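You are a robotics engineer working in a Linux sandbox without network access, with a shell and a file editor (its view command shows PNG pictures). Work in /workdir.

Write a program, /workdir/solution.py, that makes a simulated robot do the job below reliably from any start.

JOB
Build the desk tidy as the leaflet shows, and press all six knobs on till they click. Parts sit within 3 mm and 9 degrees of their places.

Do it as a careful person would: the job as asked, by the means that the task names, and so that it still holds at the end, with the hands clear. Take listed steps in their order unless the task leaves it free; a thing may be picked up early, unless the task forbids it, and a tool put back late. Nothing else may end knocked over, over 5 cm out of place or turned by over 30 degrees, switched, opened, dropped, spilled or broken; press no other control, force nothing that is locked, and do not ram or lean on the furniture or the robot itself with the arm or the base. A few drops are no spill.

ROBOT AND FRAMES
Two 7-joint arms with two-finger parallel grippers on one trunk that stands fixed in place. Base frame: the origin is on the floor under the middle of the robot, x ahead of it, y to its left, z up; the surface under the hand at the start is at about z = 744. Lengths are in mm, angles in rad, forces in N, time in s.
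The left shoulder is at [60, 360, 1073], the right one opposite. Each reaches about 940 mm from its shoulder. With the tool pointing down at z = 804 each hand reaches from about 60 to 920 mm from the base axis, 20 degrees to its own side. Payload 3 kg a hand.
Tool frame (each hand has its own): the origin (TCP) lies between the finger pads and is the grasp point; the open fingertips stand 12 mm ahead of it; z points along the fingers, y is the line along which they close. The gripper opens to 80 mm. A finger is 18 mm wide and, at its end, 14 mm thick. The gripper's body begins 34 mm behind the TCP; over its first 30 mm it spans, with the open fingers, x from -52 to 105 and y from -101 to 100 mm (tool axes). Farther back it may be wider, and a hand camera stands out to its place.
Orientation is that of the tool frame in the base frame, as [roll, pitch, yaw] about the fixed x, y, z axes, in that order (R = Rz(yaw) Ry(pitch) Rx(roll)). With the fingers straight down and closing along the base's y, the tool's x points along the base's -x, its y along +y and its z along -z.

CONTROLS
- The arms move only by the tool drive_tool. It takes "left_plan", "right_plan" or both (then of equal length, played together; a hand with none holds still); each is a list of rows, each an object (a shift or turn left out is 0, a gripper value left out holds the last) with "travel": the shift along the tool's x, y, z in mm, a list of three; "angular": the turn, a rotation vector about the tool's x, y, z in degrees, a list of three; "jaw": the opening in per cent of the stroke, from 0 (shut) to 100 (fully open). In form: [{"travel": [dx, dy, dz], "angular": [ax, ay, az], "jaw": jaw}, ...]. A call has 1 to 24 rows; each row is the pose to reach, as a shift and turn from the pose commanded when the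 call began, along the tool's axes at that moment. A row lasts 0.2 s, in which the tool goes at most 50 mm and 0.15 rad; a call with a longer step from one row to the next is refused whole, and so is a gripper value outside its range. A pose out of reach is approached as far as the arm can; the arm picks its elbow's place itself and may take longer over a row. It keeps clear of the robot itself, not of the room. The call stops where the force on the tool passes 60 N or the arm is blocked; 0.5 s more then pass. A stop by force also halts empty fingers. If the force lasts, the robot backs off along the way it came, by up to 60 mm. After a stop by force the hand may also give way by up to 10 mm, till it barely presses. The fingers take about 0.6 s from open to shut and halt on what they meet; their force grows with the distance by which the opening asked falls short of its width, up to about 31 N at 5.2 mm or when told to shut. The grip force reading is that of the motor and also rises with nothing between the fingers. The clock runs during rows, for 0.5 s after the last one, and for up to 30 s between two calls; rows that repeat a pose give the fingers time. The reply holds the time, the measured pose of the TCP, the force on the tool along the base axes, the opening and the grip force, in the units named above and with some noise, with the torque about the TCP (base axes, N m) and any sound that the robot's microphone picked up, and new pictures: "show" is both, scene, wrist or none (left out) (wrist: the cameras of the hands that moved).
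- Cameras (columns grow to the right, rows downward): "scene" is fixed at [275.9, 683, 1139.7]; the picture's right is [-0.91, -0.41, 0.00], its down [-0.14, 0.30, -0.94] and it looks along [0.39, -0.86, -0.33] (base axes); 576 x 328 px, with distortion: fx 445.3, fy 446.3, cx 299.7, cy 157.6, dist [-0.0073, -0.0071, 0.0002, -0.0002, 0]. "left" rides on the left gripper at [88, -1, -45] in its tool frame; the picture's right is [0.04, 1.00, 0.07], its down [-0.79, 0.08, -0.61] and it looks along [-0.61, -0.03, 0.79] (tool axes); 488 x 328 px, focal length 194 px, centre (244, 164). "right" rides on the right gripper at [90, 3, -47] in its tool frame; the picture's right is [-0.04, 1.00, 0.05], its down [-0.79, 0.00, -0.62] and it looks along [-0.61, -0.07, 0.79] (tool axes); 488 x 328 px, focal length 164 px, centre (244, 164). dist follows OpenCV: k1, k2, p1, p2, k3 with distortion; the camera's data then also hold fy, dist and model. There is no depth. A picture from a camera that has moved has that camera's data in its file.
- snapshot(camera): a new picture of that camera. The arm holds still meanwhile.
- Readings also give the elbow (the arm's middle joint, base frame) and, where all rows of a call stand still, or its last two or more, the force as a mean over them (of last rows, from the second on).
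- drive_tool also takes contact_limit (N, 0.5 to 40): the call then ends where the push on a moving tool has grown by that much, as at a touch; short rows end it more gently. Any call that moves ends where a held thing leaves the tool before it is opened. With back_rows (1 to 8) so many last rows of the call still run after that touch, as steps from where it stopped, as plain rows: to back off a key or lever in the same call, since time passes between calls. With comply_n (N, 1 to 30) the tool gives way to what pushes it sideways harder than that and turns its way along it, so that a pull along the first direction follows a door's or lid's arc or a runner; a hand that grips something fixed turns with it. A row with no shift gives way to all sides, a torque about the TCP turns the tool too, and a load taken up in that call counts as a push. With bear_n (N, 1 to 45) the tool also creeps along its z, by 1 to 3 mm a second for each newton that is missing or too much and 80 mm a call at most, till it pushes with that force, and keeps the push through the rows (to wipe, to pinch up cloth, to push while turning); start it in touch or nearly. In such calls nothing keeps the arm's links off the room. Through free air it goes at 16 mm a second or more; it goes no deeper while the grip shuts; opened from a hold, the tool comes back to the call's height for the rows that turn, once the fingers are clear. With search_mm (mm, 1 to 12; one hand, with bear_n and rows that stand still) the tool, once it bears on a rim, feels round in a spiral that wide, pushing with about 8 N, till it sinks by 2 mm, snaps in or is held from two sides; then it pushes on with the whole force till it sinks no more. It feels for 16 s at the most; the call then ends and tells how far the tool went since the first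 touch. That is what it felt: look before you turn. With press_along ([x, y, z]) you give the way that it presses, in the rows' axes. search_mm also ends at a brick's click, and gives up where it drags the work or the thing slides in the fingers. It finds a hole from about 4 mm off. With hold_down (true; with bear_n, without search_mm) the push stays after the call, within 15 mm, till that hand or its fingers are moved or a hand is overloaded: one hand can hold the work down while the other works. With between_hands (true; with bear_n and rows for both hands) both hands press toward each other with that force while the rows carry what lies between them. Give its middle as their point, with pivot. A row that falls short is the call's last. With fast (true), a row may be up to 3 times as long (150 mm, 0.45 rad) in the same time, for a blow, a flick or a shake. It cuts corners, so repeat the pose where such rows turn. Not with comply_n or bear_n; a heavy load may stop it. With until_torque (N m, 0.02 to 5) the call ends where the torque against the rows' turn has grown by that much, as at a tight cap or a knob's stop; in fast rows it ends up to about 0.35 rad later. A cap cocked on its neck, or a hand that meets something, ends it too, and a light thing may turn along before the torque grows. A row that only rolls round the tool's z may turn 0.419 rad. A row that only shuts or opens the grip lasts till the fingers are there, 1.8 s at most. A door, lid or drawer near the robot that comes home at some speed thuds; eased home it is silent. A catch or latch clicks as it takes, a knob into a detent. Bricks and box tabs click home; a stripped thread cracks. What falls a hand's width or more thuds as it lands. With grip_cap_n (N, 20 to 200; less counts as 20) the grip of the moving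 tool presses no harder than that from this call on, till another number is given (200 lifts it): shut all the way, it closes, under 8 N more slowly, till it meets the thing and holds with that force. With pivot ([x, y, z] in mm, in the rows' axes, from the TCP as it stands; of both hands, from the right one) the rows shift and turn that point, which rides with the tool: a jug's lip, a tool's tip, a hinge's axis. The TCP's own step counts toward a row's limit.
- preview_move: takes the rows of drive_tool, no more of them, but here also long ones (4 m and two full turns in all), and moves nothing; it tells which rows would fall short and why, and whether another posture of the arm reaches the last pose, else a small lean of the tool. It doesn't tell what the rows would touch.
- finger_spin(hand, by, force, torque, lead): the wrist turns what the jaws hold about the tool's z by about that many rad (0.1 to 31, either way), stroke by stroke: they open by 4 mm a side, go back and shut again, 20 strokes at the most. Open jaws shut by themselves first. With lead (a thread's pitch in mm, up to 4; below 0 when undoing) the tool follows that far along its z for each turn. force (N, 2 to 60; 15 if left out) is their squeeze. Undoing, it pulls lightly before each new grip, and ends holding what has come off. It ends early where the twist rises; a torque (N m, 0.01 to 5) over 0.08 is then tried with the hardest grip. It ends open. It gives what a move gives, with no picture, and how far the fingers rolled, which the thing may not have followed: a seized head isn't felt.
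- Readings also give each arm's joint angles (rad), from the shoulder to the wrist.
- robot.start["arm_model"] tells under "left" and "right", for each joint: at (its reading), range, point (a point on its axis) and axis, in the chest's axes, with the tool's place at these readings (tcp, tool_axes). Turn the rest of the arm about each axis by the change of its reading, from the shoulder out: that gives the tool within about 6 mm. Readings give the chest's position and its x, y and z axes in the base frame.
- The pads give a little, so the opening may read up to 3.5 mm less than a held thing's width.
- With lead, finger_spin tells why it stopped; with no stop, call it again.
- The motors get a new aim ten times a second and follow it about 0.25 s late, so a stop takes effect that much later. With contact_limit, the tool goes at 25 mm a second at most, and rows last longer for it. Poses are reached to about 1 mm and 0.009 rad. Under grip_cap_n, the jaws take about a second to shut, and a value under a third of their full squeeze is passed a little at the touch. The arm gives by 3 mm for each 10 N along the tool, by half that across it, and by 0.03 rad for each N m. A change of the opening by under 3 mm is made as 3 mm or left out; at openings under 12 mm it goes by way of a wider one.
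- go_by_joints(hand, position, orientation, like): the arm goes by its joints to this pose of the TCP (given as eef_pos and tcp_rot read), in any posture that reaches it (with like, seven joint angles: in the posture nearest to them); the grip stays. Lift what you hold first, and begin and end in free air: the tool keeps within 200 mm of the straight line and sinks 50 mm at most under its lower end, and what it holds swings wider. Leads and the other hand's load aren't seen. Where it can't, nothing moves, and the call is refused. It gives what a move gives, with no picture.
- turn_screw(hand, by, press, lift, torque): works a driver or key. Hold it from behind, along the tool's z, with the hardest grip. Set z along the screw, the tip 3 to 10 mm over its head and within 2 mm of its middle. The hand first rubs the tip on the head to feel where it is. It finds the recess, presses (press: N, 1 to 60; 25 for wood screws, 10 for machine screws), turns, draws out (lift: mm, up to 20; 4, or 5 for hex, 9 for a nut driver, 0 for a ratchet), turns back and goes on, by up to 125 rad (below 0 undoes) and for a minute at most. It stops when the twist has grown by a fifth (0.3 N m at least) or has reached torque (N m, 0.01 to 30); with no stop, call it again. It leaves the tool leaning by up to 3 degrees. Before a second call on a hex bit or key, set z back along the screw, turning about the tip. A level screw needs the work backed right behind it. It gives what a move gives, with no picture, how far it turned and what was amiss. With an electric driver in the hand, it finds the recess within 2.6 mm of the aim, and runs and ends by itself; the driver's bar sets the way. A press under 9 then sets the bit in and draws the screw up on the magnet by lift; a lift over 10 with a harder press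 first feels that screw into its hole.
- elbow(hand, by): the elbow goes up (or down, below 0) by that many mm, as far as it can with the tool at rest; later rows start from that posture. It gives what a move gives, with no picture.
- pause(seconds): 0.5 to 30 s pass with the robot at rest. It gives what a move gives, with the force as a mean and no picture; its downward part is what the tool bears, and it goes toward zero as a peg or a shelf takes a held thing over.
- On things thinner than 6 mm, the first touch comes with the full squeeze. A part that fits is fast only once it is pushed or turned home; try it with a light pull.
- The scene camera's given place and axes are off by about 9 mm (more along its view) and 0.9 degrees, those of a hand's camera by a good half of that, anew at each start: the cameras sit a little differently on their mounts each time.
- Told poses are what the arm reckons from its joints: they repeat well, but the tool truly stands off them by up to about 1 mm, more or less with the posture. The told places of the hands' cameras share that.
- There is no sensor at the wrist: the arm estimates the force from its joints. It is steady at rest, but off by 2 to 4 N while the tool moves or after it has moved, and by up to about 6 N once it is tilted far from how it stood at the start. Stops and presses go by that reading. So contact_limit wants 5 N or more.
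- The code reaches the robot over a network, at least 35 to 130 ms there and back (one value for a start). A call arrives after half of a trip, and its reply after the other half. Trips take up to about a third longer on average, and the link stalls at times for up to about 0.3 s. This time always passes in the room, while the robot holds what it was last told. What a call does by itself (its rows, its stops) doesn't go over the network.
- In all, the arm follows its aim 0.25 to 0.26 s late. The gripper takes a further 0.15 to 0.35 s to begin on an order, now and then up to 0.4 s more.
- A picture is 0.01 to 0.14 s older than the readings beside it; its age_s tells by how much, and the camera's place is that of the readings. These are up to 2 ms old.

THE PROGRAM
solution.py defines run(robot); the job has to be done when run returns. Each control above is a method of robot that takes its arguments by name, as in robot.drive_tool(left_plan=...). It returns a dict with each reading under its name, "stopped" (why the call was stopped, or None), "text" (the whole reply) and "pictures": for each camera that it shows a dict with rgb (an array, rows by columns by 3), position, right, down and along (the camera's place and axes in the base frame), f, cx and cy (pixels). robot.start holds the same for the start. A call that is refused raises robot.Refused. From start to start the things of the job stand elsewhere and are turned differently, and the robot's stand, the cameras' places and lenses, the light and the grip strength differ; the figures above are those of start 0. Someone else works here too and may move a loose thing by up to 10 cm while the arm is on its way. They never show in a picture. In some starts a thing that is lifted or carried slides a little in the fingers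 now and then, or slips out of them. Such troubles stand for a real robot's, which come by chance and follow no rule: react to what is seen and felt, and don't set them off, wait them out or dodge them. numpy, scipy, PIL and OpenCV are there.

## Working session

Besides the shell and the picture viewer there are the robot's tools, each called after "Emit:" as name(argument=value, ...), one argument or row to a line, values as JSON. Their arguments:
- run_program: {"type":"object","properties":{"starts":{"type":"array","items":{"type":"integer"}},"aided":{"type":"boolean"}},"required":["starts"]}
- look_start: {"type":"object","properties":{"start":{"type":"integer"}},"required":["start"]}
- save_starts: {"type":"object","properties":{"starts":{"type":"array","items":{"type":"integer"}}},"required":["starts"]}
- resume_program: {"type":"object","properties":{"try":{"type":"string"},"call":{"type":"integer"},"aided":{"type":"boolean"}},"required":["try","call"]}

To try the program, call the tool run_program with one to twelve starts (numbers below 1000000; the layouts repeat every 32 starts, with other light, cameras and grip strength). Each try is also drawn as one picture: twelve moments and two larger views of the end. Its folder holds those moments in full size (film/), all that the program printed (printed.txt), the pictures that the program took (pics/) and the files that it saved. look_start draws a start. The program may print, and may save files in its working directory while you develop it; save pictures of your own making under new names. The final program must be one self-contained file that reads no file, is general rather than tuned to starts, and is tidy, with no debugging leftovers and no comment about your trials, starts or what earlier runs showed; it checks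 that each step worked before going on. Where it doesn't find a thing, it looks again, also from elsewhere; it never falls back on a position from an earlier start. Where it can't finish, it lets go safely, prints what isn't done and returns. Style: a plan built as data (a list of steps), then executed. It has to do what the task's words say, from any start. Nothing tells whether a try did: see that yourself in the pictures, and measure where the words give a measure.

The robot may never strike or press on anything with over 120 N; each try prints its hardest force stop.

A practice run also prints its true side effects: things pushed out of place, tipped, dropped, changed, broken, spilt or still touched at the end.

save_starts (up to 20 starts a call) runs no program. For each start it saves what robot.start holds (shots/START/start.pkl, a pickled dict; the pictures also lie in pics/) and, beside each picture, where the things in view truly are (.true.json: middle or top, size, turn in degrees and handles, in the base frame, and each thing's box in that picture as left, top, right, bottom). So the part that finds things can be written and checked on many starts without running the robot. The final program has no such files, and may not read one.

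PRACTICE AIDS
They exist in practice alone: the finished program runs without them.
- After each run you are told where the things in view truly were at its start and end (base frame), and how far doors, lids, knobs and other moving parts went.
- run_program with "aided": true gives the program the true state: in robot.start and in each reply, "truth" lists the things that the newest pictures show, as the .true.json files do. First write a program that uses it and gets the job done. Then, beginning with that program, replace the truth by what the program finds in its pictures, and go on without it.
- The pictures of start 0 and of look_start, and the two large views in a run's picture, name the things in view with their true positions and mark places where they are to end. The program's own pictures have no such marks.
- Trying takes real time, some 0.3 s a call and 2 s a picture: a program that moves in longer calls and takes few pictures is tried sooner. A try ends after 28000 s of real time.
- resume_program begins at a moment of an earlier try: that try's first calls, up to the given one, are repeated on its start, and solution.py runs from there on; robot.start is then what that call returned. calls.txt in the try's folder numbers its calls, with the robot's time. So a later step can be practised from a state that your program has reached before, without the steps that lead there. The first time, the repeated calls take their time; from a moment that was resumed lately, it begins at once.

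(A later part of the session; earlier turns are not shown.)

```bash
cd /workdir && cat src/40_arms.py src/20_shapes.py
```

```text
# ---------------------------------------------------------------- the arms

DOWN = np.diag([-1.0, 1, -1, 1])
SHOULDER = {hand: np.array([60.0, 360.0 * SIDE[hand], 1073.0]) for hand in HANDS}
UPPER_ARM, FOREARM, WRIST_OFFSET, TOOL_LENGTH = 326.6, 392.8, 88.0, 207.0
FULL_STRETCH = 711.0
STROKE = 80.0
ROW_TRAVEL, ROW_TURN, ROWS_PER_CALL = 42.0, 0.13, 24
REST = {hand: shift(380, 500 * SIDE[hand], 1040) @ DOWN for hand in HANDS}


@dataclass
class Posture:
    """An estimate, with the elbow up, of how the arm stands at a pose; angles in degrees."""
    wrist: np.ndarray
    forearm: np.ndarray
    stretch: float
    swivel: float
    bend: float
    roll: float

    @property
    def strain(self):
        """0 for an easy posture, more toward the joints' ends, infinite beyond them."""
        possible = ((270 < self.stretch) & (self.stretch < FULL_STRETCH) & (abs(self.swivel) < 115)
                    & (14 < self.bend) & (self.bend < 150) & (abs(self.roll + 45) < 150))
        excess = [(self.stretch - 680) / 20, (abs(self.swivel) - 60) / 40, (28 - self.bend) / 10,
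                  (abs(self.roll + 45) - 120) / 30]
        return np.where(possible, np.maximum(excess, 0).sum(0), np.inf)


def posture(hand, pose):
    """The posture at one pose, or at each of a stack of poses."""
    axis = pose[..., :3, 2]
    flange = pose[..., :3, 3] - TOOL_LENGTH * axis - SHOULDER[hand]
    forearm = unit(unit(flange) - 0.5 * Z)
    for _ in range(4):
        offset = unit(cross(axis, cross(forearm, axis)))
        wrist = flange - WRIST_OFFSET * offset
        stretch = length(wrist)
        cosine = (FOREARM ** 2 + stretch ** 2 - UPPER_ARM ** 2) / (2 * FOREARM * stretch)
        dip = (np.arccos(np.minimum(1.0, cosine)) + np.radians(12.1))[..., None]
        level = unit(cross(Z, wrist))
        forearm = unit(np.cos(dip) * wrist - np.sin(dip) * cross(wrist, level))
    swivel = np.arctan2(dot(axis, level), dot(axis, cross(level, forearm)))
    roll = np.arctan2(dot(-offset, pose[..., :3, 1]), dot(-offset, pose[..., :3, 0]))
    return Posture(wrist + SHOULDER[hand], forearm, stretch, np.degrees(swivel),
                   degrees_between(forearm, axis), (SIDE[hand] * np.degrees(roll) + 225) % 360 - 225)


def within_reach(hand, pose, stretch=FULL_STRETCH - 1):
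    """The pose, drawn level toward the shoulder as far as the arm's length asks."""
    for _ in range(3):
        stance = posture(hand, pose)
        if stance.stretch <= stretch:
            break
        pose = shift(*unit((SHOULDER[hand] - stance.wrist)[:2]) * (stance.stretch - stretch + 0.2)) @ pose
    return pose


def straight(start, goal, step=ROW_TRAVEL):
    """Poses from the start (left out) to the goal, one for each row."""
    change = difference(goal, start)
    count = int(max(length(change[:3]) / step, length(change[3:]) / ROW_TURN)) + 1
    return [nudged(start, change * (i + 1) / count) for i in range(count)]


def sweep(hand, start, goal):
    """Poses from the start (left out) to the goal that roll the wrist the way its joint allows."""
    def lean_and_heading(pose):
        lean = unit(cross(-Z, pose[:3, 2])) * np.arccos(np.clip(-pose[2, 2], -1, 1))
        upright = motion((0, 0, 0), -lean) @ pose @ DOWN
        heading = np.degrees(np.arctan2(upright[1, 0], upright[0, 0]))
        stance = posture(hand, pose)
        expected = np.degrees(np.arctan2(stance.forearm[1], stance.forearm[0])) + SIDE[hand] * stance.roll
        return np.r_[pose[:3, 3], lean, heading + 360 * round((expected - heading) / 360)]

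    first, last = lean_and_heading(start), lean_and_heading(goal)
    change = last - first
    angle = np.hypot(length(change[3:6]), np.radians(change[6]))
    count = int(1.05 * max(length(change[:3]) / ROW_TRAVEL, angle / ROW_TURN)) + 1
    between = [first + change * i / count for i in range(1, count)]
    return [within_reach(hand, motion(v[:3], v[3:6]) @ turn(Z, v[6]) @ DOWN) for v in between] + [goal]


def covariance(travel, angle):
    return np.diag(np.repeat([travel, angle], 3) ** 2.0)


class Arms:
    """The robot's controls in terms of poses in the base frame.

    Rows count from the pose that the robot commands, which it does not tell: `command` is the
    estimate of it and `doubt` its covariance. `bias` is how the tool truly stands off its told pose.
    """

    def __init__(self, robot):
        self.robot, self.reading = robot, robot.start
        self.bias = {hand: np.zeros(6) for hand in HANDS}
        self.command = {hand: self.told_pose(hand) for hand in HANDS}
        self.doubt = {hand: covariance(0.3, 0.002) for hand in HANDS}
        self.lens = {hand: Lens() for hand in HANDS}
        self.mount, self.clicks = {}, 0

    def told_pose(self, hand):
        pose = shift(*self.reading[f"{hand}_eef_pos"])
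        pose[:3, :3] = Rotation.from_euler("xyz", self.reading[f"{hand}_tcp_rot"]).as_matrix()
        return pose

    def pose(self, hand):
        return nudged(self.told_pose(hand), self.bias[hand])

    def aim(self, hand):
        return nudged(self.command[hand], self.bias[hand])

    def set_pose(self, hand, seen):
        """Takes the pose that a picture has shown as the one in which the tool truly stands."""
        self.bias[hand] = difference(seen, self.told_pose(hand))

    def track(self, hand, sent, doubt):
        """Updates the commanded pose from the one that was sent and the one that is measured."""
        lever = np.eye(6)
        lever[:3, 3:] = np.cross(sent[:3, 3] - self.command[hand][:3, 3], np.eye(3))
        doubt = lever @ self.doubt[hand] @ lever.T + doubt + covariance(0.02, 0.0001)
        miss, load = difference(self.told_pose(hand), sent), max(0, length(self.force(hand)) - 3)
        noise = covariance(0.5 + 0.6 * load, 0.006 + 0.002 * load) + np.diag(np.square(miss) / 4)
        gain = doubt @ inverse(doubt + noise)
        self.command[hand] = nudged(motion(sent[:3, 3], rotation_of(sent)), gain @ miss)
        self.doubt[hand] = doubt - gain @ doubt

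    def lags(self, hand):
        """Whether the tool stands off its commanded pose although nothing holds it back."""
        miss = difference(self.command[hand], self.told_pose(hand)) / np.repeat([2.0, 0.02], 3)
        return abs(miss).max() > 1 and length(self.force(hand)) < 6

    def gap(self, hand):
        return self.reading[f"{hand}_finger_gap"]

    def force(self, hand):
        return np.array(self.reading[f"{hand}_ft_force"], float)

    def boxes(self, hand, gap):
        """The hand's boxes in the tool's frame."""
        fingers = [moved_boxes(turn(Z, a) @ shift(y=gap / 2), FINGER.boxes) for a in (0, 180)]
        return np.vstack([*fingers, WRIST, moved_boxes(self.mount[hand] @ self.lens[hand].error, CAMERA_BODY)])

    def listen(self, reply):
        """Counts the knobs that click home, less those that pop off again."""
        for sound in re.findall("snap|click|pop", str(reply.get("heard"))):
            self.clicks += -1 if sound == "pop" else 1

    def look(self, hand):
        reply = self.robot.snapshot(camera=hand)
        self.listen(reply)
        picture = reply["pictures"][hand]
        view = View(picture, hand, self.lens[hand], self.told_pose(hand), self.gap(hand))
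        self.mount.setdefault(hand, inverse(view.tool) @ view.told)
        return view

    def play(self, hand, poses, gap=None, **options):
        """One call with a row for each pose; returns why it ended early, if it did."""
        sent = [self.command[hand]] + [nudged(pose, -self.bias[hand]) for pose in poses]
        steps = inverse(sent[0]) @ sent[1:]
        rows = [{"travel": s[:3, 3].tolist(), "angular": np.degrees(rotation_of(s)).tolist()} for s in steps]
        if gap is not None:
            rows[0]["jaw"] = float(np.clip(100 * gap / STROKE, 0, 100))
        self.reading = self.robot.drive_tool(**{f"{hand}_plan": rows}, **options)
        self.listen(self.reading)
        stopped = self.reading["stopped"] or next((key for key in self.reading if "out of reach" in key), None)
        if "bear_n" in options:
            self.track(hand, self.told_pose(hand), covariance(10, 0.01))
        elif not stopped:
            self.track(hand, sent[-1], 0)
        elif "row's line" in stopped:
            row = 1 + length(np.array(sent)[1:, :3, 3] - self.told_pose(hand)[:3, 3]).argmin()
            way = difference(sent[row], sent[row - 1])
            self.track(hand, sent[row], 4 * np.outer(way, way))
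        else:
            self.track(hand, self.told_pose(hand), covariance(3, 0.01))
        return stopped

    def drive(self, hand, waypoints, step=ROW_TRAVEL, gap=None, settle=1, **options):
        """Goes through the waypoints, and returns why the robot stopped early, if it did."""
        poses = [self.aim(hand)]
        for waypoint in waypoints:
            poses += straight(poses[-1], waypoint, step)
        poses = poses[1:] + poses[-1:] * settle
        for first in range(0, len(poses), ROWS_PER_CALL):
            stopped = self.play(hand, poses[first:first + ROWS_PER_CALL], gap, **options)
            if stopped:
                return stopped
        for doubt in (0, covariance(3, 0.01), 0):
            if self.lags(hand) and not options and not stopped:
                self.doubt[hand] += doubt
                stopped = self.play(hand, poses[-1:] * 3)
        return stopped

    def swing(self, hand, goal, **options):
        """Goes to the goal through free air."""
        return self.drive(hand, sweep(hand, self.aim(hand), goal), **options)

    def twisted(self, hand):
        return abs(self.reading[f"{hand}_joint angles"][2]) > 0.45

    def untwist(self, hand):
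        """Brings the elbow back on top, with the tool in free air."""
        angles = np.array(self.reading[f"{hand}_joint angles"])
        like = angles + angles[2] * np.array([np.cos(angles[1]), 0, -1, 0, np.sin(angles[1]), 0, 0])
        sent = self.told_pose(hand)
        self.reading = self.robot.go_by_joints(hand=hand, position=self.reading[f"{hand}_eef_pos"],
                                               orientation=self.reading[f"{hand}_tcp_rot"], like=like.tolist())
        self.track(hand, sent, covariance(0.5, 0.004))

    def set_gap(self, hand, gap):
        self.drive(hand, [], gap=gap, settle=2)
        return self.gap(hand)


# ---------------------------------------------------------------- the kit's shapes
# Sizes are those of a kit of scale 1. The kit's frame lies in the middle of the mat's top,
# with x toward the leaflet. A panel's frame lies in the middle of its lower edge, with y
# across its faces; those of a post and a knob lie in their middles, with z along the hole.

MAT_X, MAT_Y, MAT_THICKNESS = 144.5, 329.1, 10.5
BASE_X, BASE_TOP, PITCH = 50.0, 11.7, 70.0
ROD_SHOULDER, ROD_TIP = 89.7, 101.7
RODS = [(BASE_X + i * PITCH / 2, j * PITCH) for i in (1, -1) for j in (0, 1, -1)]
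RACK_Y, RACK_TOP, RACK_FLOOR = 190.0, 15.7, 2.7
RACK_SLOTS = [(x, y) for y in (RACK_Y, -RACK_Y) for x in (-90, -30, 30, 90)]
LEVELS = (-MAT_THICKNESS, -0.4, RACK_FLOOR, BASE_TOP, RACK_TOP)
POST_WIDTH, POST_LENGTH = 22.0, 79.6
KNOB_WIDTH, KNOB_HEIGHT = 22.0, 17.0
KNOB_PROFILE = [(9.5, -8.4), (10.8, -7.1), (10.8, 1.8), (10.35, 4.5), (9.1, 6.6), (7.0, 7.9), (3.0, 8.4)]
KNOB_HOLE = 2.8
PANEL_THICKNESS, TAB = 4.0, 9.0
PANEL_FOOT = [(-28, 2.3), (-25.7, 0), (25.7, 0), (28, 2.3)]
LEAFLET_LEAN = 30.0
LEAFLET_LINES = np.array([-1.58, -1.5, -0.5, 0.5, 1.5, 1.58])


def arched(side, middle):
    return PANEL_FOOT + [(28 * t, middle - (middle - side) * t * t) for t in np.linspace(1, -1, 7)]


PANEL_OUTLINES = {
    "teal": arched(70, 76),
    "yellow": PANEL_FOOT + [(28, 74), (-28, 44)],
    "orange": arched(56, 62),
    "pink": arched(40, 46),
    "purple": [(-18, 0), (18, 0), (18, TAB), (30, TAB), (30, 51), (21, 60), (-21, 60), (-30, 51),
               (-30, TAB), (-18, TAB)],
}

# Colours as the logarithms of red over green and of blue over green.
COLOURS = {"teal": (-0.76, 0.08), "yellow": (0.2, -0.87), "orange": (0.56, -0.47),
           "pink": (0.65, 0.35), "purple": (0.33, 0.62), "knob": (0.97, 0.58)}
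GROOVED = ("teal", "yellow", "orange", "pink")
STOCK = {"post": 6, "teal": 2, "yellow": 2, "purple": 1, "orange": 1, "pink": 2, "knob": 6}


class Shape:
    """Points on a body's edges, the convex solids that hide things, and boxes for clearance.

    A row of `marks` holds a point, the edge's direction, the normals of its two faces, and
    the widths of these faces.
    """

    def __init__(self, marks=(), solids=(), boxes=()):
        self.marks = np.array(marks, float).reshape(-1, 5, 3)
        self.solids = [np.array(solid, float) for solid in solids]
        self.boxes = np.array(boxes, float).reshape(-1, 5, 3)
        self.planes = [np.unique(ConvexHull(s).equations.round(5), axis=0) for s in self.solids]

    def __add__(self, other):
        return Shape(np.r_[self.marks, other.marks], self.solids + other.solids,
                     np.r_[self.boxes, other.boxes])

    def placed(self, pose):
        return Shape(moved_boxes(pose, self.marks), [moved(pose, s) for s in self.solids],
                     moved_boxes(pose, self.boxes))

    def scaled(self, scale):
        factors = np.array([scale, 1, 1, 1, scale])[:, None]
        return Shape(self.marks * factors, [s * scale for s in self.solids], self.boxes * factors)

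    def hides(self, eye, points):
        """Which of the points this shape hides from the eye, all in the shape's frame."""
        hidden = np.zeros(len(points), bool)
        rays = unit(eye - points)
        for solid, planes in zip(self.solids, self.planes):
            middle = solid.mean(0)
            miss = np.square(eye - middle).sum() - np.square(rays @ (eye - middle))
            near = np.flatnonzero(miss < np.square(solid - middle).sum(1).max())
            if len(near):
                slope = rays[near] @ planes[:, :3].T + 1e-9
                reach = -(points[near] @ planes[:, :3].T + planes[:, 3] + 0.1) / slope
                enter = np.where(slope < 0, reach, 0).max(1).clip(0.5)
                leave = np.where(slope > 0, reach, np.inf).min(1)
                hidden[near] |= enter < np.minimum(leave, length(eye - points[near]))
        return hidden


def edge(start, end, normals, widths, spacing):
    start, end = np.array(start, float), np.array(end, float)
    count = max(1, int(length(end - start) / spacing) - 1)
    return [[start + (end - start) * (i + 1) / (count + 1), unit(end - start), *normals,
             (*widths, 0)] for i in range(count)]


def prism_marks(outline, low, high, spacing, foot=True):
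    """Edge points of an upright prism over an anticlockwise outline."""
    ring = np.c_[np.array(outline, float), np.zeros(len(outline))]
    sides = np.roll(ring, -1, 0) - ring
    normals, widths = unit(np.cross(sides, Z)), length(sides)
    marks = []
    for i, corner in enumerate(ring):
        for height, normal in [(high, Z), (low, -Z)][:1 + foot]:
            marks += edge(corner + height * Z, corner + sides[i] + height * Z, (normals[i], normal),
                          (high - low, 20), spacing)
        if cross(normals[i - 1], normals[i])[2] > 0.5 and high - low > spacing:
            marks += edge(corner + low * Z, corner + high * Z, (normals[i - 1], normals[i]),
                          (widths[i - 1], widths[i]), 1.5 * spacing)
    return marks


def block(xs, ys, zs, spacing=None, foot=True):
    """A cuboid; with no spacing it only hides things and stands in the way."""
    outline = [(xs[0], ys[0]), (xs[1], ys[0]), (xs[1], ys[1]), (xs[0], ys[1])]
    marks = prism_marks(outline, *zs, spacing, foot) if spacing else []
    return Shape(marks, [corners(box(xs, ys, zs))], [box(xs, ys, zs)])


def around(middle, half):
    return middle - half, middle + half


def post_shape():
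    half, lip, floor, bore, end = POST_WIDTH / 2, 2.6, 6.5, 3.5, POST_LENGTH / 2
    side = [(half, -half), (half, -lip), (floor, -lip), (floor, lip), (half, lip)]
    quarters = [turn(Z, 90 * i) for i in range(4)]
    outline = np.vstack([side @ quarter[:2, :2].T for quarter in quarters])
    mouth = Shape(block(around(0, bore), around(0, bore), (end - 1, end), 2, False).marks)
    mouth.marks[:, 2] = Z
    solids = [corners(box((lip, half), (lip, half), (-end, end), quarter)) for quarter in quarters]
    solids.append(corners(box(around(0, floor), around(0, floor), (-end, end))))
    body = Shape(prism_marks(outline, -end, end, 2.5), solids,
                 [box(around(0, half), around(0, half), (-end, end))])
    return body + mouth + mouth.placed(turn(X, 180))


def panel_shape(outline):
    half = PANEL_THICKNESS / 2
    ring = np.array(outline, float)
    solid = [(x, y, z) for x, y in ring for z in (-half, half)]
    top = ring[ring[:, 1] > 20][::-1]
    cuts = np.linspace(ring[:, 0].min(), ring[:, 0].max(), 5)
    boxes = [box(span, (0, np.interp(span, *top.T).max()), (-half, half)) for span in zip(cuts, cuts[1:])]
    marks = np.array(prism_marks(ring, -half, half, 2.5))
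    tips = Shape(marks[abs(marks[:, 1, 2]) > 0.5])
    shape = sum((tips.placed(shift(z=z)) for z in (-0.8, -0.4, 0.4, 0.8)), Shape(marks, [solid], boxes))
    return shape.placed(turn(X, 90))


def knob_shape():
    angles = np.linspace(0, 2 * np.pi, 12, endpoint=False)
    solid = [(r * np.cos(a), r * np.sin(a), z) for r, z in KNOB_PROFILE for a in angles]
    half = KNOB_WIDTH / 2
    boxes = [box(around(0, half), around(0, 0.42 * half), around(0, KNOB_HEIGHT / 2), turn(Z, a))
             for a in (0, 45, 90, 135)]
    return Shape([], [solid], boxes)


def mat_shape():
    """The mat with its two racks and its pegs."""
    shape = block(around(0, MAT_X), around(0, MAT_Y), (-MAT_THICKNESS, 0), 12, False)
    for side in (1, -1):
        shape += block(around(0, 104.7), around(side * RACK_Y, 36), (0, RACK_TOP), 8)
        for x in (-75, 0, 75):
            shape += block(around(x, 2.5), around(side * 284, 2.5), (0, 13))
    return shape


def base_shape():
    """The tidy's base with its slot and its six rods."""
    shape = block(around(BASE_X, 57), around(0, 92), (0, BASE_TOP), 5, False)
    slot = block(around(BASE_X, 2.2), around(-PITCH / 2, 18.6), (BASE_TOP - 1, BASE_TOP), 3, False).marks
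    slot[:, 2] = Z
    shape += Shape(slot, [], [box(around(BASE_X, 63), around(0, 98), (0, 7))])
    for x, y in RODS:
        rod = block(around(x, 2.9), around(y, 2.9), (BASE_TOP, ROD_TIP), 2.5, False)
        shape += Shape(rod.marks[rod.marks[:, 0, 2] < ROD_SHOULDER - 1], rod.solids, rod.boxes)
    return shape


FINGER = (block((-9, 9), (0, 14), (-7, 12)) + block((-11, 11), (11, 26.5), (-35, -23.5))
          + block((-10, 10), (-12, 0), (-22, 0)).placed(shift(0, 14, -5.5) @ turn(X, 34.5)))
BETWEEN_PADS = np.array([box((-9, 9), (-50, 50), (-7, 12))])
PALM = block((-21, 21), (-102, 102), (-72, -33))
WRIST = np.array([
    box((-21, 21), (-102, 102), (-100, -34)),
    box((-32, 32), (-102, 102), (-115, -75)),
    box((-53, -20), (-18, 18), (-82, -44)),
    box((-46, 46), (-46, 46), (-260, -100)),
    box((-85, 0), (0, 85), (-150, -105)),
])
CAMERA_BODY = np.array([box((-14, 14), (-14, 14), (-31, -2))])


@dataclass(eq=False)
class Thing:
    kind: str
    shape: Shape
    pose: np.ndarray
    built_in: bool = False

    @property
    def position(self):
        return self.pose[:3, 3]

    @property
    def middle(self):
        return self.boxes[:, 0].mean(0)

    @property
    def boxes(self):
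        return moved_boxes(self.pose, self.shape.boxes)
```

```bash
cd /workdir && cat src/50_find.py; cat t_common.py t_main.py mk.sh
```

```text
# ---------------------------------------------------------------- finding the kit

TABLE_HEIGHT = 744.0


def plane(pose, xs, ys):
    """A grid of points on the pose's xy plane, rows along x."""
    x, y = np.meshgrid(xs, ys, indexing="ij")
    return moved(pose, np.stack([x, y, 0 * x], -1)).astype(np.float32)


def blend(views, points, value=lambda layers: layers):
    """Whiteness and colour at the points, or a value made of them, from the views that look down from near by."""
    total, count = 0, 0.1
    for view in views:
        layers = view.layers_at(points)
        rays = view.camera[:3, 3].astype(np.float32) - points
        weight = layers[..., 3:] * np.square(200 * rays[..., 2:] / np.square(rays).sum(-1, keepdims=True))
        total, count = total + weight * value(layers[..., :3]), count + weight
    return total / count


def rough_kit(views):
    """The kit's pose to about a centimetre, from the pattern of the blue mat, and how well it fits."""
    cell = 5.0
    xs, ys = np.arange(150, 1100, cell), np.arange(-800, 800, cell)
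    ground = plane(shift(z=TABLE_HEIGHT + MAT_THICKNESS), xs, ys)
    total, count = 0, 0
    for view in views:
        layers = view.layers_at(ground)
        blue, seen = layers[..., 2] - layers[..., 1], layers[..., 3].copy()
        blue -= cv2.blur(blue * seen, (41, 41)) / (cv2.blur(seen, (41, 41)) + 1e-3)
        total, count = total + seen * np.clip(blue, -0.3, 0.3), count + seen
    picture = (total / (count + 0.5)).astype(np.float32)
    us, vs = np.arange(-260, 261, cell), np.arange(-400, 401, cell)
    matches = []
    for heading in np.arange(-36, 36.1, 1.5):
        x, y, _ = np.moveaxis(plane(turn(Z, -heading), us, vs), -1, 0) / 0.96
        rack = (abs(x) < 105) & (abs(abs(y) - RACK_Y) < 36)
        base = (abs(x - BASE_X) < 57) & (abs(y) < 92)
        mat = (abs(x) < MAT_X) & (abs(y) < MAT_Y) & ~rack & ~base
        area = (abs(x) < MAT_X + 40) & (abs(y) < MAT_Y + 50)
        pattern = ((mat - mat[area].mean()) * area).astype(np.float32)
        _, score, _, (j, i) = cv2.minMaxLoc(cv2.matchTemplate(picture, pattern, cv2.TM_CCORR))
        pose = shift(xs[i] - us[0], ys[j] - vs[0], TABLE_HEIGHT + MAT_THICKNESS) @ turn(Z, heading)
        matches.append((pose, score / abs(pattern).sum()))
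    return max(matches, key=lambda match: match[1])


def fit_kit(views, kit, scale, rounds):
    """Fits the kit's pose and scale and both cameras' mounts; returns pose, scale and agreement."""
    nominal = mat_shape() + base_shape()
    lenses = {view.hand: view.lens for view in views}
    sigmas = [15, 15, 15, 0.0005, 0.0005, 0.05, 0.04] + 2 * ([4] * 3 + [0.007] * 3) + [0.25] * 3 * len(views)
    for radii in rounds:
        whole = Thing("kit", nominal.scaled(scale), kit)
        sights = [(view, *visible_marks(view, whole, [])) for view in views]

        def model(values):
            pose = kit @ motion(values[:3], values[3:6]) @ np.diag([1 + values[6]] * 3 + [1])
            errors = {hand: motion(v[:3], v[3:]) for hand, v in zip(HANDS, values[7:19].reshape(2, 6))}
            return [view.matrix(shift(*slack) @ view.camera @ errors[view.hand]) @ pose
                    for view, slack in zip(views, values[19:].reshape(-1, 3))]

        fit = fit_edges(sights, model, sigmas, radii)
        kit, scale = kit @ motion(fit.values[:3], fit.values[3:6]), scale * (1 + fit.values[6])
        for hand, change in zip(HANDS, fit.values[7:19].reshape(2, 6)):
            lenses[hand].error = lenses[hand].error @ motion(change[:3], change[3:])
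    return kit, scale, fit.agreement


def calibrate(views, rough):
    """Fits the kit from first guesses at several heights, till one agrees with the pictures."""
    for height, scale in itertools.product((-4, -12, 4, -18, 10), (0.96, 1.0, 0.92)):
        for view in views:
            view.lens.error = np.eye(4)
        kit, scale, agreement = fit_kit(views, rough @ shift(z=height), scale,
                                        [(10, 8, 6), (6, 4, 3), (3, 2, 2), (1.5, 1.5)])
        if agreement > 0.8:
            return kit, scale
    raise Trouble("the kit's edges do not fit the pictures")


def find_leaflet(views, table):
    """The leaflet on its stand: the leaning plane behind the mat on which the views agree most."""
    ys = np.arange(-400, 400, 4)
    details = []
    for view in views:
        white = view.layers[..., 0]
        detail = cv2.GaussianBlur(white, (0, 0), 1) - cv2.GaussianBlur(white, (0, 0), 4)
        details.append(np.clip(detail, -0.15, 0.15) * view.layers[..., 3])

    def sheet(x, heading):
        return table @ shift(x) @ turn(Z, heading) @ turn(Y, LEAFLET_LEAN - 90)

    def accord(place):
        points = plane(sheet(*place), np.arange(10, 200, 4), ys)
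        seen = np.array([sample(detail, project(view.matrix().astype(np.float32), points)[0])
                         for view, detail in zip(views, details)])
        return (np.square(seen.sum(0)) - np.square(seen).sum(0)) / (np.square(seen).sum(0).mean(0) + 0.01)

    best = (215, 0)
    for xs, headings in ((np.arange(-80, 81, 8), np.arange(-21, 22, 3)), (np.arange(-6, 7, 2), np.arange(-2, 2.1, 0.5))):
        best = max(itertools.product(best[0] + xs, best[1] + headings), key=lambda place: accord(place).mean())
    ys = np.arange(-450, 450)
    white = np.median(blend(views, plane(sheet(*best), np.arange(10, 150, 2), ys))[..., 0], 0)
    lines = ndimage.maximum_filter1d(np.clip(ndimage.gaussian_filter1d(white, 4) - white, 0, 0.08), 2)
    middle, column = max(itertools.product(range(-200, 200), np.arange(115, 150, 0.5)),
                         key=lambda c: np.interp(c[0] + c[1] * LEAFLET_LINES, ys, lines).sum())
    shape = block((-5, 2.25 * column), around(0, 1.57 * column), (-100, 1))
    return Thing("leaflet", shape, sheet(*best) @ shift(y=middle))


# ---------------------------------------------------------------- finding the parts

CELL = 2.0
SURE = 0.85


def nearest_views(views, point, others, count=10):
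    showing = [view for view in views if view.shows(point[None], others)[0]]
    return sorted(showing, key=lambda view: length(view.camera[:3, 3] - point))[:count]


def local_mean(picture, inside, heading=0.0):
    """The picture's mean over the region inside(x, y), turned to the heading, around each place."""
    span = np.arange(-46, 47, CELL)
    x, y, _ = np.moveaxis(plane(turn(Z, -heading), span, span), -1, 0)
    kernel = inside(x, y).astype(np.float32)
    return cv2.filter2D(np.float32(picture), -1, kernel / kernel.sum())


def ring_mean(picture, inner, outer):
    return local_mean(picture, lambda x, y: (inner <= np.hypot(x, y)) & (np.hypot(x, y) < outer))


def peaks(score, least):
    return list(zip(*np.nonzero((score == ndimage.maximum_filter(score, 11)) & (score > least))))


def standing_posts(views, ground, scale):
    """Scores, places and first guesses where the views show a post's end with its dark bore."""
    points = ground + np.float32(scale * POST_LENGTH * Z)
    white = blend(views, points)[..., 0]
    face = ring_mean(white, 5, 11)
    bore = face - ring_mean(white, 0, 2.5)
    score = np.minimum(bore, 0.4 * bore + 3 * (face - ring_mean(white, 16, 22)))
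    angles = np.linspace(0, 2 * np.pi, 48, endpoint=False)
    circle = scale * np.c_[np.cos(angles), np.sin(angles), 0 * angles]
    for peak in peaks(score, 0.15):
        rim = blend(views, points[peak] + np.array([9 * circle, 11 * circle, 13 * circle]))[..., 0]
        heading = np.angle((rim * np.exp(4j * angles)).sum(), deg=True) / 4 + 45
        yield score[peak], points[peak], [shift(*points[peak] - scale * POST_LENGTH / 2 * Z) @ turn(Z, heading)]


def best_change(merit, probes, frame, bounds, order, seed):
    """The pose near the frame at which the probes, rows of x, y, z and weight, gather the most merit.

    The bounds are those of three shifts and of three turns about the axes in this order.
    """
    def loss(changes):
        turns = Rotation.from_euler(order, changes[3:].T).as_matrix()
        points = probes[:, :3] @ turns.transpose(0, 2, 1) + changes[:3].T[:, None]
        return -merit(moved(frame, points).astype(np.float32)) @ probes[:, 3]

    best = differential_evolution(loss, bounds, popsize=30, maxiter=50, recombination=0.9, seed=seed,
                                  polish=False, vectorized=True, updating="deferred").x
    return frame @ motion(best[:3], Rotation.from_euler(order, best[3:]).as_rotvec())


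def align_stripes(views, scale, face, seed):
    """The post whose upper face, near this one, shows its two white stripes best."""
    across = [(-17, -0.5), (-13, -1), (-9.5, 1.2), (-4.5, 1.2), (0, -1.8), (4.5, 1.2), (9.5, 1.2), (13, -1), (17, -0.5)]
    probes = [(x, y, 0, weight) for x in range(-32, 33, 8) for y, weight in across]
    probes += [(side * x, y, 0, weight) for side in (1, -1) for x, weight in ((38, 2), (42, -2)) for y in (-7, 7)]
    bounds = [(-15, 15), (-9, 9), (-13, 22), (-0.8, 0.8), (-0.8, 0.8), (-0.25, 0.25)]
    face = best_change(lambda points: blend(views, points)[..., 0], scale * np.array(probes), face, bounds, "xyz", seed)
    return face @ shift(z=-scale * POST_WIDTH / 2) @ turn(Y, 90)


def lying_posts(views, ground, scale):
    """Scores, places and first guesses where the views show a white bar of a post's size."""
    points = ground + np.float32(scale * POST_WIDTH * Z)
    white = blend(views, points)[..., 0]
    headings, scores = np.arange(0, 180, 10), []
    for heading in headings:
        bar = local_mean(white, lambda x, y: (abs(x) < 38) & (abs(y) < 10), heading)
        flanks = [local_mean(white, lambda x, y: (abs(x) < 38) & (abs(y - 18) < 5), heading + a) for a in (0, 180)]
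        scores.append(bar - np.maximum(*flanks))
    score, best = np.max(scores, 0), np.argmax(scores, 0)
    for peak in peaks(score, 0.08):
        face = shift(*points[peak]) @ turn(Z, headings[best[peak]])
        align = partial(align_stripes, nearest_views(views, points[peak], []), scale, face)
        yield score[peak], points[peak], map(align, range(2))


def loose_knobs(views, ground, scale):
    """Scores, places and first guesses where the views show a spot of the knobs' colour."""
    points = ground + np.float32(scale * KNOB_HEIGHT / 2 * Z)
    tint = blend(views, points)[..., 1:] @ unit(COLOURS["knob"])
    spot = ring_mean(tint, 0, 11)
    score = np.minimum(spot - 0.3, spot - ring_mean(tint, 18, 24))
    attitudes = [np.eye(4), turn(Y, 180)] + [turn(Z, a) @ turn(Y, b) for b in (90, 35, 145) for a in range(0, 360, 60)]
    for peak in peaks(score, 0.2):
        yield score[peak], points[peak], [shift(*points[peak]) @ attitude for attitude in attitudes]


def loose_panels(kind, views, ground, scale):
    """Scores, places and first guesses where the views agree on a patch of this panel's colour."""
    def likeness(views, points):
        return blend(views, points, lambda v: np.exp(-np.square(length(v[..., None, 1:] - COLOURS[kind]) / 0.4)))[..., 0]

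    ring = scale * np.array(PANEL_OUTLINES[kind], float)
    middle = (0, ring[ring[:, 1] > 20, 1].mean() / 2)
    rim = np.array(prism_marks(ring - middle, 0, 0, 7, False))
    probes = np.vstack([np.c_[rim[:, 0] + out * rim[:, 2], np.full(len(rim), weight)]
                        for out, weight in ((-10, 0.6), (-2.5, 1), (2.5, -1))])

    def guesses(point):
        bounds = [(-20, 20), (-20, 20), (-15, 15), (-3.2, 3.2), (-1.7, 1.7), (-1.7, 1.7)]
        for seed in range(2):
            face = best_change(partial(likeness, nearest_views(views, point, [], 6)), probes, shift(*point), bounds, "zyx", seed)
            for flip, angle in itertools.product((0, 180) if kind == "yellow" else (0,), range(0, 360, 90)):
                yield face @ turn(Y, flip) @ turn(Z, angle) @ shift(*np.negative(middle)) @ turn(X, -90)

    for height in (PANEL_THICKNESS, 35, 85):
        points = ground + np.float32(scale * height * Z)
        score = ring_mean(likeness(views, points), 0, 18)
        for peak in peaks(score, max(0.2, 0.7 * score.max())):
            yield score[peak], points[peak], guesses(points[peak])


def colour_of(panel, views, others):
    points = plane(panel.pose @ turn(X, 90), (-21, -17, 17, 21), (22, 26, 30, 34)).reshape(-1, 3)
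    others = [other for other in others if other is not panel]
    seen = [view.layers_at(points[None])[0, view.shows(points, others), 1:3] for view in views]
    return np.median(np.vstack(seen + [(0, 0)]), 0)


class Scene:
    """Where the kit, the leaflet and all parts are."""

    def __init__(self, views, kit, scale):
        self.scale = scale
        shapes = {kind: panel_shape(outline) for kind, outline in PANEL_OUTLINES.items()}
        shapes.update(post=post_shape(), knob=knob_shape(), mat=mat_shape(), base=base_shape())
        self.shapes = {kind: shape.scaled(scale) for kind, shape in shapes.items()}
        self.mat, self.base = self.thing("mat", kit), self.thing("base", kit)
        self.table = Thing("table", block((-900, 900), (-1200, 1200), (-40, 0)), self.place(0, 0, -MAT_THICKNESS))
        self.leaflet = find_leaflet(views, self.table.pose)
        self.parts, self.log = [], []

    @property
    def kit(self):
        return self.mat.pose

    def thing(self, kind, pose):
        return Thing(kind, self.shapes[kind], pose)

    def place(self, x, y, z, heading=0.0):
        """The pose at these nominal coordinates of the kit."""
        return self.kit @ shift(*self.scale * np.array([x, y, z])) @ turn(Z, heading)

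    def others(self, *left_out):
        return [thing for thing in [self.table, self.mat, self.base, self.leaflet, *self.parts]
                if thing not in left_out]

    def obstacles(self, *left_out):
        return np.vstack([thing.boxes for thing in self.others(*left_out)])

    def on_mat(self, *left_out):
        """The mat and all that rides on it."""
        back, border = inverse(self.kit), self.scale * np.array([MAT_X, MAT_Y])
        return [self.mat, self.base] + [part for part in self.parts if part not in left_out
                                        and (abs(moved(back, part.middle)[:2]) < border).all()]

    def built_in(self, kind=None):
        return [part for part in self.parts if part.built_in and kind in (None, part.kind)]

    def slots(self):
        return [self.place(x, y, RACK_FLOOR, heading) for x, y in RACK_SLOTS for heading in (90, -90)]

    def slot_of(self, pose):
        """The pose in which a panel stands straight in the rack's slot that it is in, or None."""
        for slot in self.slots():
            within = inverse(slot) @ pose
            if (abs(within[:3, 3]) < (8, 4, 4)).all() and length(rotation_of(within)) < 0.15:
                return slot @ shift(within[0, 3])
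        return None

    def as_gripped(self, part):
        """The pose that the part takes between level fingers."""
        if part.kind in PANEL_OUTLINES:
            slot = self.slot_of(part.pose)
            return part.pose if slot is None else slot
        if abs(part.pose[2, 2]) < 0.98:
< truncated lines 297-300 >
...ose(self, kind):
        return [part for part in self.parts if part.kind == kind and not part.built_in]

    def missing(self, kind):
        return STOCK[kind] - sum(part.kind == kind for part in self.parts)

    def hover(self, thing):
        """How far the thing's edges are from what could bear it; below 0 they sink in."""
        tips = np.vstack([np.vstack(thing.shape.solids) * (1, 1, share) for share in (1, 0.7, 0.4, 0.1)])
        tips = np.array([box(*np.c_[tip, tip]) for tip in tips])
        return clearance(moved_boxes(thing.pose, tips), self.obstacles(thing, self.leaflet))

    def settle(self, thing):
        """Stands a thing that seems to rest flat exactly on the level under it."""
        upward = abs(thing.pose[2, :3]).argmax()
        axis = thing.pose[:3, upward] * np.sign(thing.pose[2, upward])
        if degrees_between(axis, Z) < (9 if thing.kind == "knob" and upward == 2 else 2.5):
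            thing.pose = nudged(thing.pose, np.r_[0, 0, 0, cross(axis, self.kit[:3, 2])])
        foot = moved(inverse(self.kit) @ thing.pose, np.vstack(thing.shape.solids))[:, 2].min()
        error = min(self.scale * np.array(LEVELS) - foot, key=abs)
        if abs(error) < 2:
            thing.pose = shift(z=error) @ thing.pose
        return thing

    def best_fit(self, kind, guesses, views, sigmas):
        """The thing that the best of the first guesses leads to, and how credible it is (0 to 1)."""
        def attempts():
            yield from itertools.product(guesses, (2.5, 5))
            if best[1] > 0.55 and kind != "knob":
                changes = [turn(X, 3), turn(X, -3)] + [shift(*far * axis) for axis in (Y, X, Z) for far in (3, -3)]
                yield from ((best[0].pose @ change, 2.5) for change in changes)

        views = nearest_views(views, self.thing(kind, guesses[0]).middle + 8 * Z, self.others())
        best = (None, 0.0)
        for guess, radius in attempts():
            thing = self.thing(kind, guess)
            fit_thing(thing, views, self.others(), sigmas, (radius, 0.8 * radius, 2))
            fit = fit_thing(thing, views, self.others(), sigmas, (2, 1.5))
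            hover = self.hover(thing)
            unsupported = max(0, (hover if kind in PANEL_OUTLINES else abs(hover)) - 1.5)
            credit = fit.agreement * min(1, fit.count / 40) - 0.05 * unsupported
            if credit > best[1]:
                best = (thing, credit)
            if credit > (0.95 if kind == "knob" else SURE):
                break
        return best

    def find_racked_panels(self, views):
        """Tells by colour which panel stands in which slot of the racks, and fits each."""
        kinds = [kind for kind in PANEL_OUTLINES for _ in range(STOCK[kind])]
        stand_ins = [self.thing("orange", self.place(x, y, RACK_FLOOR, 90)) for x, y in RACK_SLOTS]
        colours = np.array([colour_of(panel, views, stand_ins) for panel in stand_ins])
        unlike = length(colours[:, None] - [COLOURS[kind] for kind in kinds])
        for panel, k in zip(stand_ins, linear_sum_assignment(unlike)[1]):
            self.parts.append(self.thing(kinds[k], panel.pose))
        for panel in self.parts[-len(kinds):]:
            self.parts.remove(panel)
            guesses = [panel.pose @ turn(Z, a) for a in (0, 180)]
            found, agreement = self.best_fit(panel.kind, guesses, views, (2, 1, 0.5, 0.03, 0.01, 0.02))
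            if agreement > 0.6:
                self.parts.append(self.settle(found))
            self.log.append((panel.kind, 0, agreement))

    def forget_moved(self, views):
        """Drops the loose parts that the views do not show where they were."""
        for part in [part for part in self.parts if not part.built_in]:
            near = [view for view in views if length(view.camera[:3, 3] - part.middle) < 300]
            trial = self.thing(part.kind, part.pose)
            fit = fit_thing(trial, near, self.others(part), (1, 1, 1, 0.03, 0.03, 0.03))
            if fit.count > 60 and fit.agreement < 0.45:
                self.parts.remove(part)

    def candidates(self, kind, views, hints):
        """Places with first guesses for a part of this kind: the hinted poses, then the likeliest in the views."""
        for pose in [*hints, *self.slots() * (kind in PANEL_OUTLINES)]:
            yield self.thing(kind, pose).middle, [pose]
        finders = {"post": [standing_posts, lying_posts], "knob": [loose_knobs]}.get(kind, [partial(loose_panels, kind)])
        grounds = [plane(self.place(0, 0, z), np.arange(-290, 290, CELL), np.arange(-530, 530, CELL))
                   for z in (0, -MAT_THICKNESS, BASE_TOP, RACK_TOP)]
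        found = [c for finder in finders for ground in grounds for c in finder(views, ground, self.scale) if self.vacant(c[1])]
        for _, point, guesses in sorted(found, key=lambda candidate: -candidate[0])[:60]:
            yield point, guesses

    def vacant(self, point):
        taken = np.vstack([thing.boxes for thing in [self.leaflet, *self.parts]])
        return clearance(np.array([box(*np.c_[point, point])]), taken) > 3

    def find_loose(self, kind, views, least, hints=()):
        """Adds the missing parts of this kind that the views show for sure, or else with the least credit."""
        doubtful = []
        for point, guesses in self.candidates(kind, views, hints):
            if self.vacant(point):
                found, credit = self.best_fit(kind, list(guesses), views, (4, 4, 6, 0.2, 0.2, 0.3))
                self.log.append((kind, 0, credit))
                if credit > SURE:
                    self.add_if_new(found, views)
                elif credit > least:
                    doubtful.append((credit, found))
            if not self.missing(kind):
                return
        for _, found in sorted(doubtful, key=lambda one: -one[0]):
            self.add_if_new(found, views)

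    def add_if_new(self, thing, views):
        """Adds the thing if it can be a part of its kind that is not known yet."""
        if thing.kind in PANEL_OUTLINES and length(colour_of(thing, views, self.others()) - COLOURS[thing.kind]) > 0.5:
            return
        if self.missing(thing.kind) and all(length(thing.middle - other.middle) > 8 and clearance(thing.boxes, other.boxes) > -6
                                            for other in [self.leaflet, *self.parts]):
            self.parts.append(self.settle(thing))


import pickle,time
np.set_printoptions(precision=2,suppress=True,linewidth=200)
def d6(a,b):
    d=difference(a,b); d[3:]=np.degrees(d[3:]); return d
def pack(v): return dict(hand=v.hand,tool=v.tool,told=v.told,inner=v.inner,rgb=v.rgb.astype('u1'),gap=getattr(v,'gap',80),err=v.lens.error)
def save_state(b,name):
    S=b.scene
    pickle.dump(dict(kit=S.kit,scale=S.scale,base=S.base.pose,leaf=(S.leaflet.pose,S.leaflet.shape.boxes[0]),parts=[(p.kind,p.pose,p.built_in) for p in S.parts],lens={h:b.arms.lens[h].error for h in HANDS},mount=b.arms.mount,hand=b.hand,command=b.arms.command,bias=b.arms.bias),open(name,'wb'))
LOG=[]
class Proxy:
    def __init__(s,r,n=0): s.r=r; s.n=n; s.drop=0; s.start=r.start; s.Refused=r.Refused; s.truth=r.start.get('truth')
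    def __getattr__(s,k):
        def f(**a):
            if k=='drive_tool' and s.drop:
                (key,rows),=a.items(); n=int(min(len(rows),DROP['rng'].choice([4,5,5,7,9,12,15,20]))); rows=rows[:n]; rows[max(0,n-2)]['jaw']=min(100,s.drop/.8); s.drop=0
                s.r.drive_tool(**{key:rows}); o=s.r.drive_tool(**{key:[{'jaw':0}]}); s.n+=2; o['stopped']='TEST row %d: the held thing left the tool'%n
            else: s.n+=1; o=getattr(s.r,k)(**a)
            s.truth=o.get('truth') or s.truth
            LOG.append((s.n,k,{q:o[q] for q in o if q=='t' or q.startswith(('left_','right_'))}))
            x={q:o[q] for q in o if not q.startswith(('left_','right_','chest','left joints','right joints','stopped in')) and q not in('t','text','pictures','truth') and o[q]}
            if x: print('    #%d'%s.n,str(x).replace('the force on the tool changed by as much as was asked; the commanded pose now lies on the row\'s line, as far along as the tool got','contact')[:300])
            return o
        return f
def load_state(b,name):
    d=pickle.load(open(name,'rb')); g=globals(); keep=g['find_leaflet']; lp=d['leaf']
    g['find_leaflet']=lambda v,t:Thing('leaflet',block(*np.c_[lp[1][0]-lp[1][4],lp[1][0]+lp[1][4]]),lp[0]); S=b.scene=Scene([],d['kit'],d['scale']); g['find_leaflet']=keep
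    S.base.pose=d['base']; S.parts=[Thing(k,S.shapes[k],p,bi) for k,p,bi in d['parts']]
    for h in HANDS: b.arms.lens[h].error=d['lens'][h]
    b.arms.mount,b.hand,b.arms.bias=d['mount'],d['hand'],d['bias']; b.arms.command=d.get('command',b.arms.command); b.arms.doubt={h:covariance(.5,.002 if 'command' in d else .008) for h in HANDS}; b.planner=Planner(S,b.arms)
def tdesc(S,T):
    L=inverse(S.kit)@T; return '%s lean%d hd%d'%((L[:3,3]/S.scale).round().astype(int).tolist(),degrees_between(L[:3,2],-Z)*(1 if L[2,0]<0 else -1),np.degrees(np.arctan2(-L[0,1],L[1,1])))
VIEWS=[]
def wrap(cls,name,after,before=None):
    if not hasattr(cls,name): return
    f=getattr(cls,name)
    def g(s,*a,**k):
        c=before(s,*a,**k) if before else None; r=f(s,*a,**k)
        if after: after(s,c,r,*a,**k)
        return r
    setattr(cls,name,g)
_fe=fit_edges; FITS=[]
def fit_edges(*a):
    f=_fe(*a)
    if len(a[2])==9: FITS.append(f)
    return f
def keep(b,v):
    v.gap=b.arms.gap(v.hand); VIEWS.append((b.arms.robot.n,pack(v),[(p.kind,p.pose,p.built_in,p is b.held) for p in b.scene.parts],b.arms.robot.truth))
def _obs(b,c,v,*a,**k):
    d=d6(b.scene.kit,c)[[0,1,5]]; f=max(FITS,key=lambda f:f.agreement)
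    if FITS[0].agreement<.8 or abs(d*[1,1,4]).max()>1.5: print('  #%d kit %.2f %.2f/%d'%(b.arms.robot.n,FITS[0].agreement,f.agreement,f.count),d)
    keep(b,v)
wrap(Builder,'observe',_obs,lambda b,*a,**k:(FITS.clear(),b.scene.kit)[1])
wrap(Builder,'refit',lambda b,c,f,p,*a,**k:print('  #%d refit'%b.arms.robot.n,p.kind,'%.2f/%d'%(f.agreement,f.count),d6(p.pose,c)[[0,1,2,5]]),lambda b,p,*a,**k:p.pose)
_ff=fit_from; LASTFIT=[None]
def fit_from(*a,**k):
    LASTFIT[0]=_ff(*a,**k); return LASTFIT[0]
wrap(Builder,'look_at_seat',lambda b,c,r,p,s:print('  #%d refit seat %.2f/%d'%(b.arms.robot.n,LASTFIT[0].agreement,LASTFIT[0].count),d6(p.pose,s)[[0,1,2,5]]))
wrap(Builder,'check_hold',lambda b,c,f,*a,**k:print('  #%d hold %.2f/%d'%(b.arms.robot.n,f.agreement,f.count),d6(b.in_hand,c)),lambda b,*a,**k:b.in_hand)
def _fih(b,c,f,V):
    print('  #%d WIDE%d %.2f/%d'%(b.arms.robot.n,len(V),f.agreement,f.count),d6(inverse(V[0].tool)@b.held.pose@inverse(b.in_hand),np.eye(4)))
    if len(V)>1: [keep(b,v) for v in V]
wrap(Builder,'find_in_hand',_fih)
wrap(Builder,'steer',lambda b,c,r,g,h:print('  steer',(b.foot(b.held.pose)-b.foot(g))@g[:3,:3],d6(b.held.pose,g)[3:]))
wrap(Builder,'lower',lambda b,c,r,g,h,*a,**k:print('  lower',round(r,1),round(h,1),(b.foot(b.held.pose)-b.foot(g))@g[:3,:3],b.arms.force(b.hand)))
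def _true(b,c,f,v):
    T=b.arms.robot.truth; p=b.held
    if not T: return
    S=np.vstack(p.shape.solids); mid=(S.min(0)+S.max(0))/2; pose=v.tool@c; m=moved(pose,mid)
    t=min(T,key=lambda t:length(t['centre']-m)); d=t['centre']-m; tilt=degrees_between(pose[:3,2],Z); tilt=min(tilt,180-tilt)
    if p.kind in t['name'] and length(d)<25 and (length(d)>1.9 or abs(min(t['tilt'],180-t['tilt'])-tilt)>1.9): print('  SLID',p.kind,'true-believed in tool axes',d@v.tool[:3,:3],'tilt',t['tilt'],round(tilt),'after fit',(t['centre']-moved(p.pose,mid))@v.tool[:3,:3])
wrap(Builder,'check_hold',_true,lambda b,*a,**k:b.in_hand)
def _pick(b):
    t=b.transfer; print(' pick',t.hand,round(t.cost,1),tdesc(b.scene,t.start.pose@t.take),'->',tdesc(b.scene,t.end.pose@t.leave),'' if t.end.final else 'STOPOVER','t=%d'%b.arms.reading['t'])
wrap(Builder,'pick',None,_pick)
wrap(Planner,'reroute',lambda P,c,r,t,i,s:r and print(' REROUTE',tdesc(P.scene,t.end.pose@t.leave),t.end.final))
wrap(Planner,'rake',lambda P,c,r,p:print(' RAKE',pdesc(P.scene,p),r and (r[0],tdesc(P.scene,r[1]),(r[2]@P.scene.kit[:3,:3]).round())))
def pdesc(S,p): return '%s@%s z%s y%s'%(p.kind,(moved(inverse(S.kit),p.middle)/S.scale).round().astype(int).tolist(),(p.pose[:3,2]@S.kit[:3,:3]).round(1).tolist(),round(abs(p.pose[2,1]),2))
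DROP=dict(p=0,rng=np.random.default_rng(0),left=0)
def _trav(b,*a,**k):
    if b.held and DROP['left']>0 and DROP['rng'].random()<DROP['p']: b.arms.robot.drop=b.arms.gap(b.hand)+10; DROP['left']-=1
wrap(Builder,'travel',None,_trav)
def _fetch(b,st):
    if getattr(b,'searched',0): b.searched=0; save_state(b,'state_%d_%d.pkl'%(PLAN.index(st),b.arms.robot.n))
wrap(Builder,'fetch',None,_fetch)
wrap(Builder,'push',lambda b,c,r,f:print('  push',b.clicked,max([o.get(b.hand+'_ft_force',[0,0,0]) for n,k,o in LOG[c:]],key=lambda f:f[2])),lambda b,f:len(LOG))
def _srch(b,c,r,k,*a):
    b.searched=1; new=[p for p in b.scene.parts if p not in c[1]]
    if b.scene.log[c[0]:] or any(map(b.scene.missing,STOCK)): print(' searched #%d-%d missing'%(c[2],b.arms.robot.n),[k for k in STOCK if b.scene.missing(k)],[pdesc(b.scene,p) for p in new],[(round(float(s),2),round(float(g),2)) for a,s,g in b.scene.log[c[0]:] if s<1 or g>.5][-5:])
wrap(Builder,'search',_srch,lambda b,*a:(len(b.scene.log),list(b.scene.parts),b.arms.robot.n))
wrap(Builder,'press_top',None,lambda b,p,f:print(' PRESS_TOP',p.kind))
def _track(A,c,r,h,sent,doubt):
    d=d6(A.command[h],sent); LOG[-1][2]['miss']=d6(A.told_pose(h),sent); LOG[-1][2]['fix']=d; LOG[-1][2]['hand']=h; LOG[-1][2]['stop']=np.any(doubt)
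wrap(Arms,'track',_track)
RESUME=None; LAST=20; P_DROP=0.5
def run(robot):
    r=Proxy(robot); b=Builder(r); first=0; DROP['p']=P_DROP; DROP['rng']=np.random.default_rng(int(time.time())); ok=True
    try:
        if RESUME: load_state(b,RESUME); first,r.n=map(int,RESUME[:-4].split('_')[-2:])
        else:
            V=b.survey(); print('scale',b.scene.scale,'kit',b.scene.kit[:3,3],{k:b.scene.missing(k) for k in STOCK if b.scene.missing(k)})
            pickle.dump(([pack(v) for v in V],r.truth),open('sv.pkl','wb'))
        for i,st in list(enumerate(PLAN))[first:LAST]:
            save_state(b,'state_%d_%d.pkl'%(i,r.n)); print('STEP',i,st.name,'call',r.n); DROP['left']=1
            try: b.do(st)
            except Impasse as e:
                print('IMPASSE',e); ok=False
                if not P_DROP or b.held: break
        save_state(b,'state_%d_%d.pkl'%(LAST,r.n)); b.withdraw(); print('ALL DONE' if ok else 'FAILED')
    except (Trouble,Impasse) as e: print('TROUBLE',e)
    finally: pickle.dump(VIEWS,open('views.pkl','wb')); pickle.dump(LOG,open('log.pkl','wb'))
    print(' '*2500)
#!/bin/bash
# mk.sh [state file to resume from] [LAST]
cd /workdir
if [ -n "$1" ] && [ "$1" != - ]; then R="'$(realpath $1)'"; else R=None; fi
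sed -i "1s#.*#RESUME=$R; LAST=${2:-20}; P_DROP=${3:-0}#" t_main.py; python build.py t_common.py t_main.py; python -m pyflakes solution.py 2>/dev/null | head; python -c "import solution"
```

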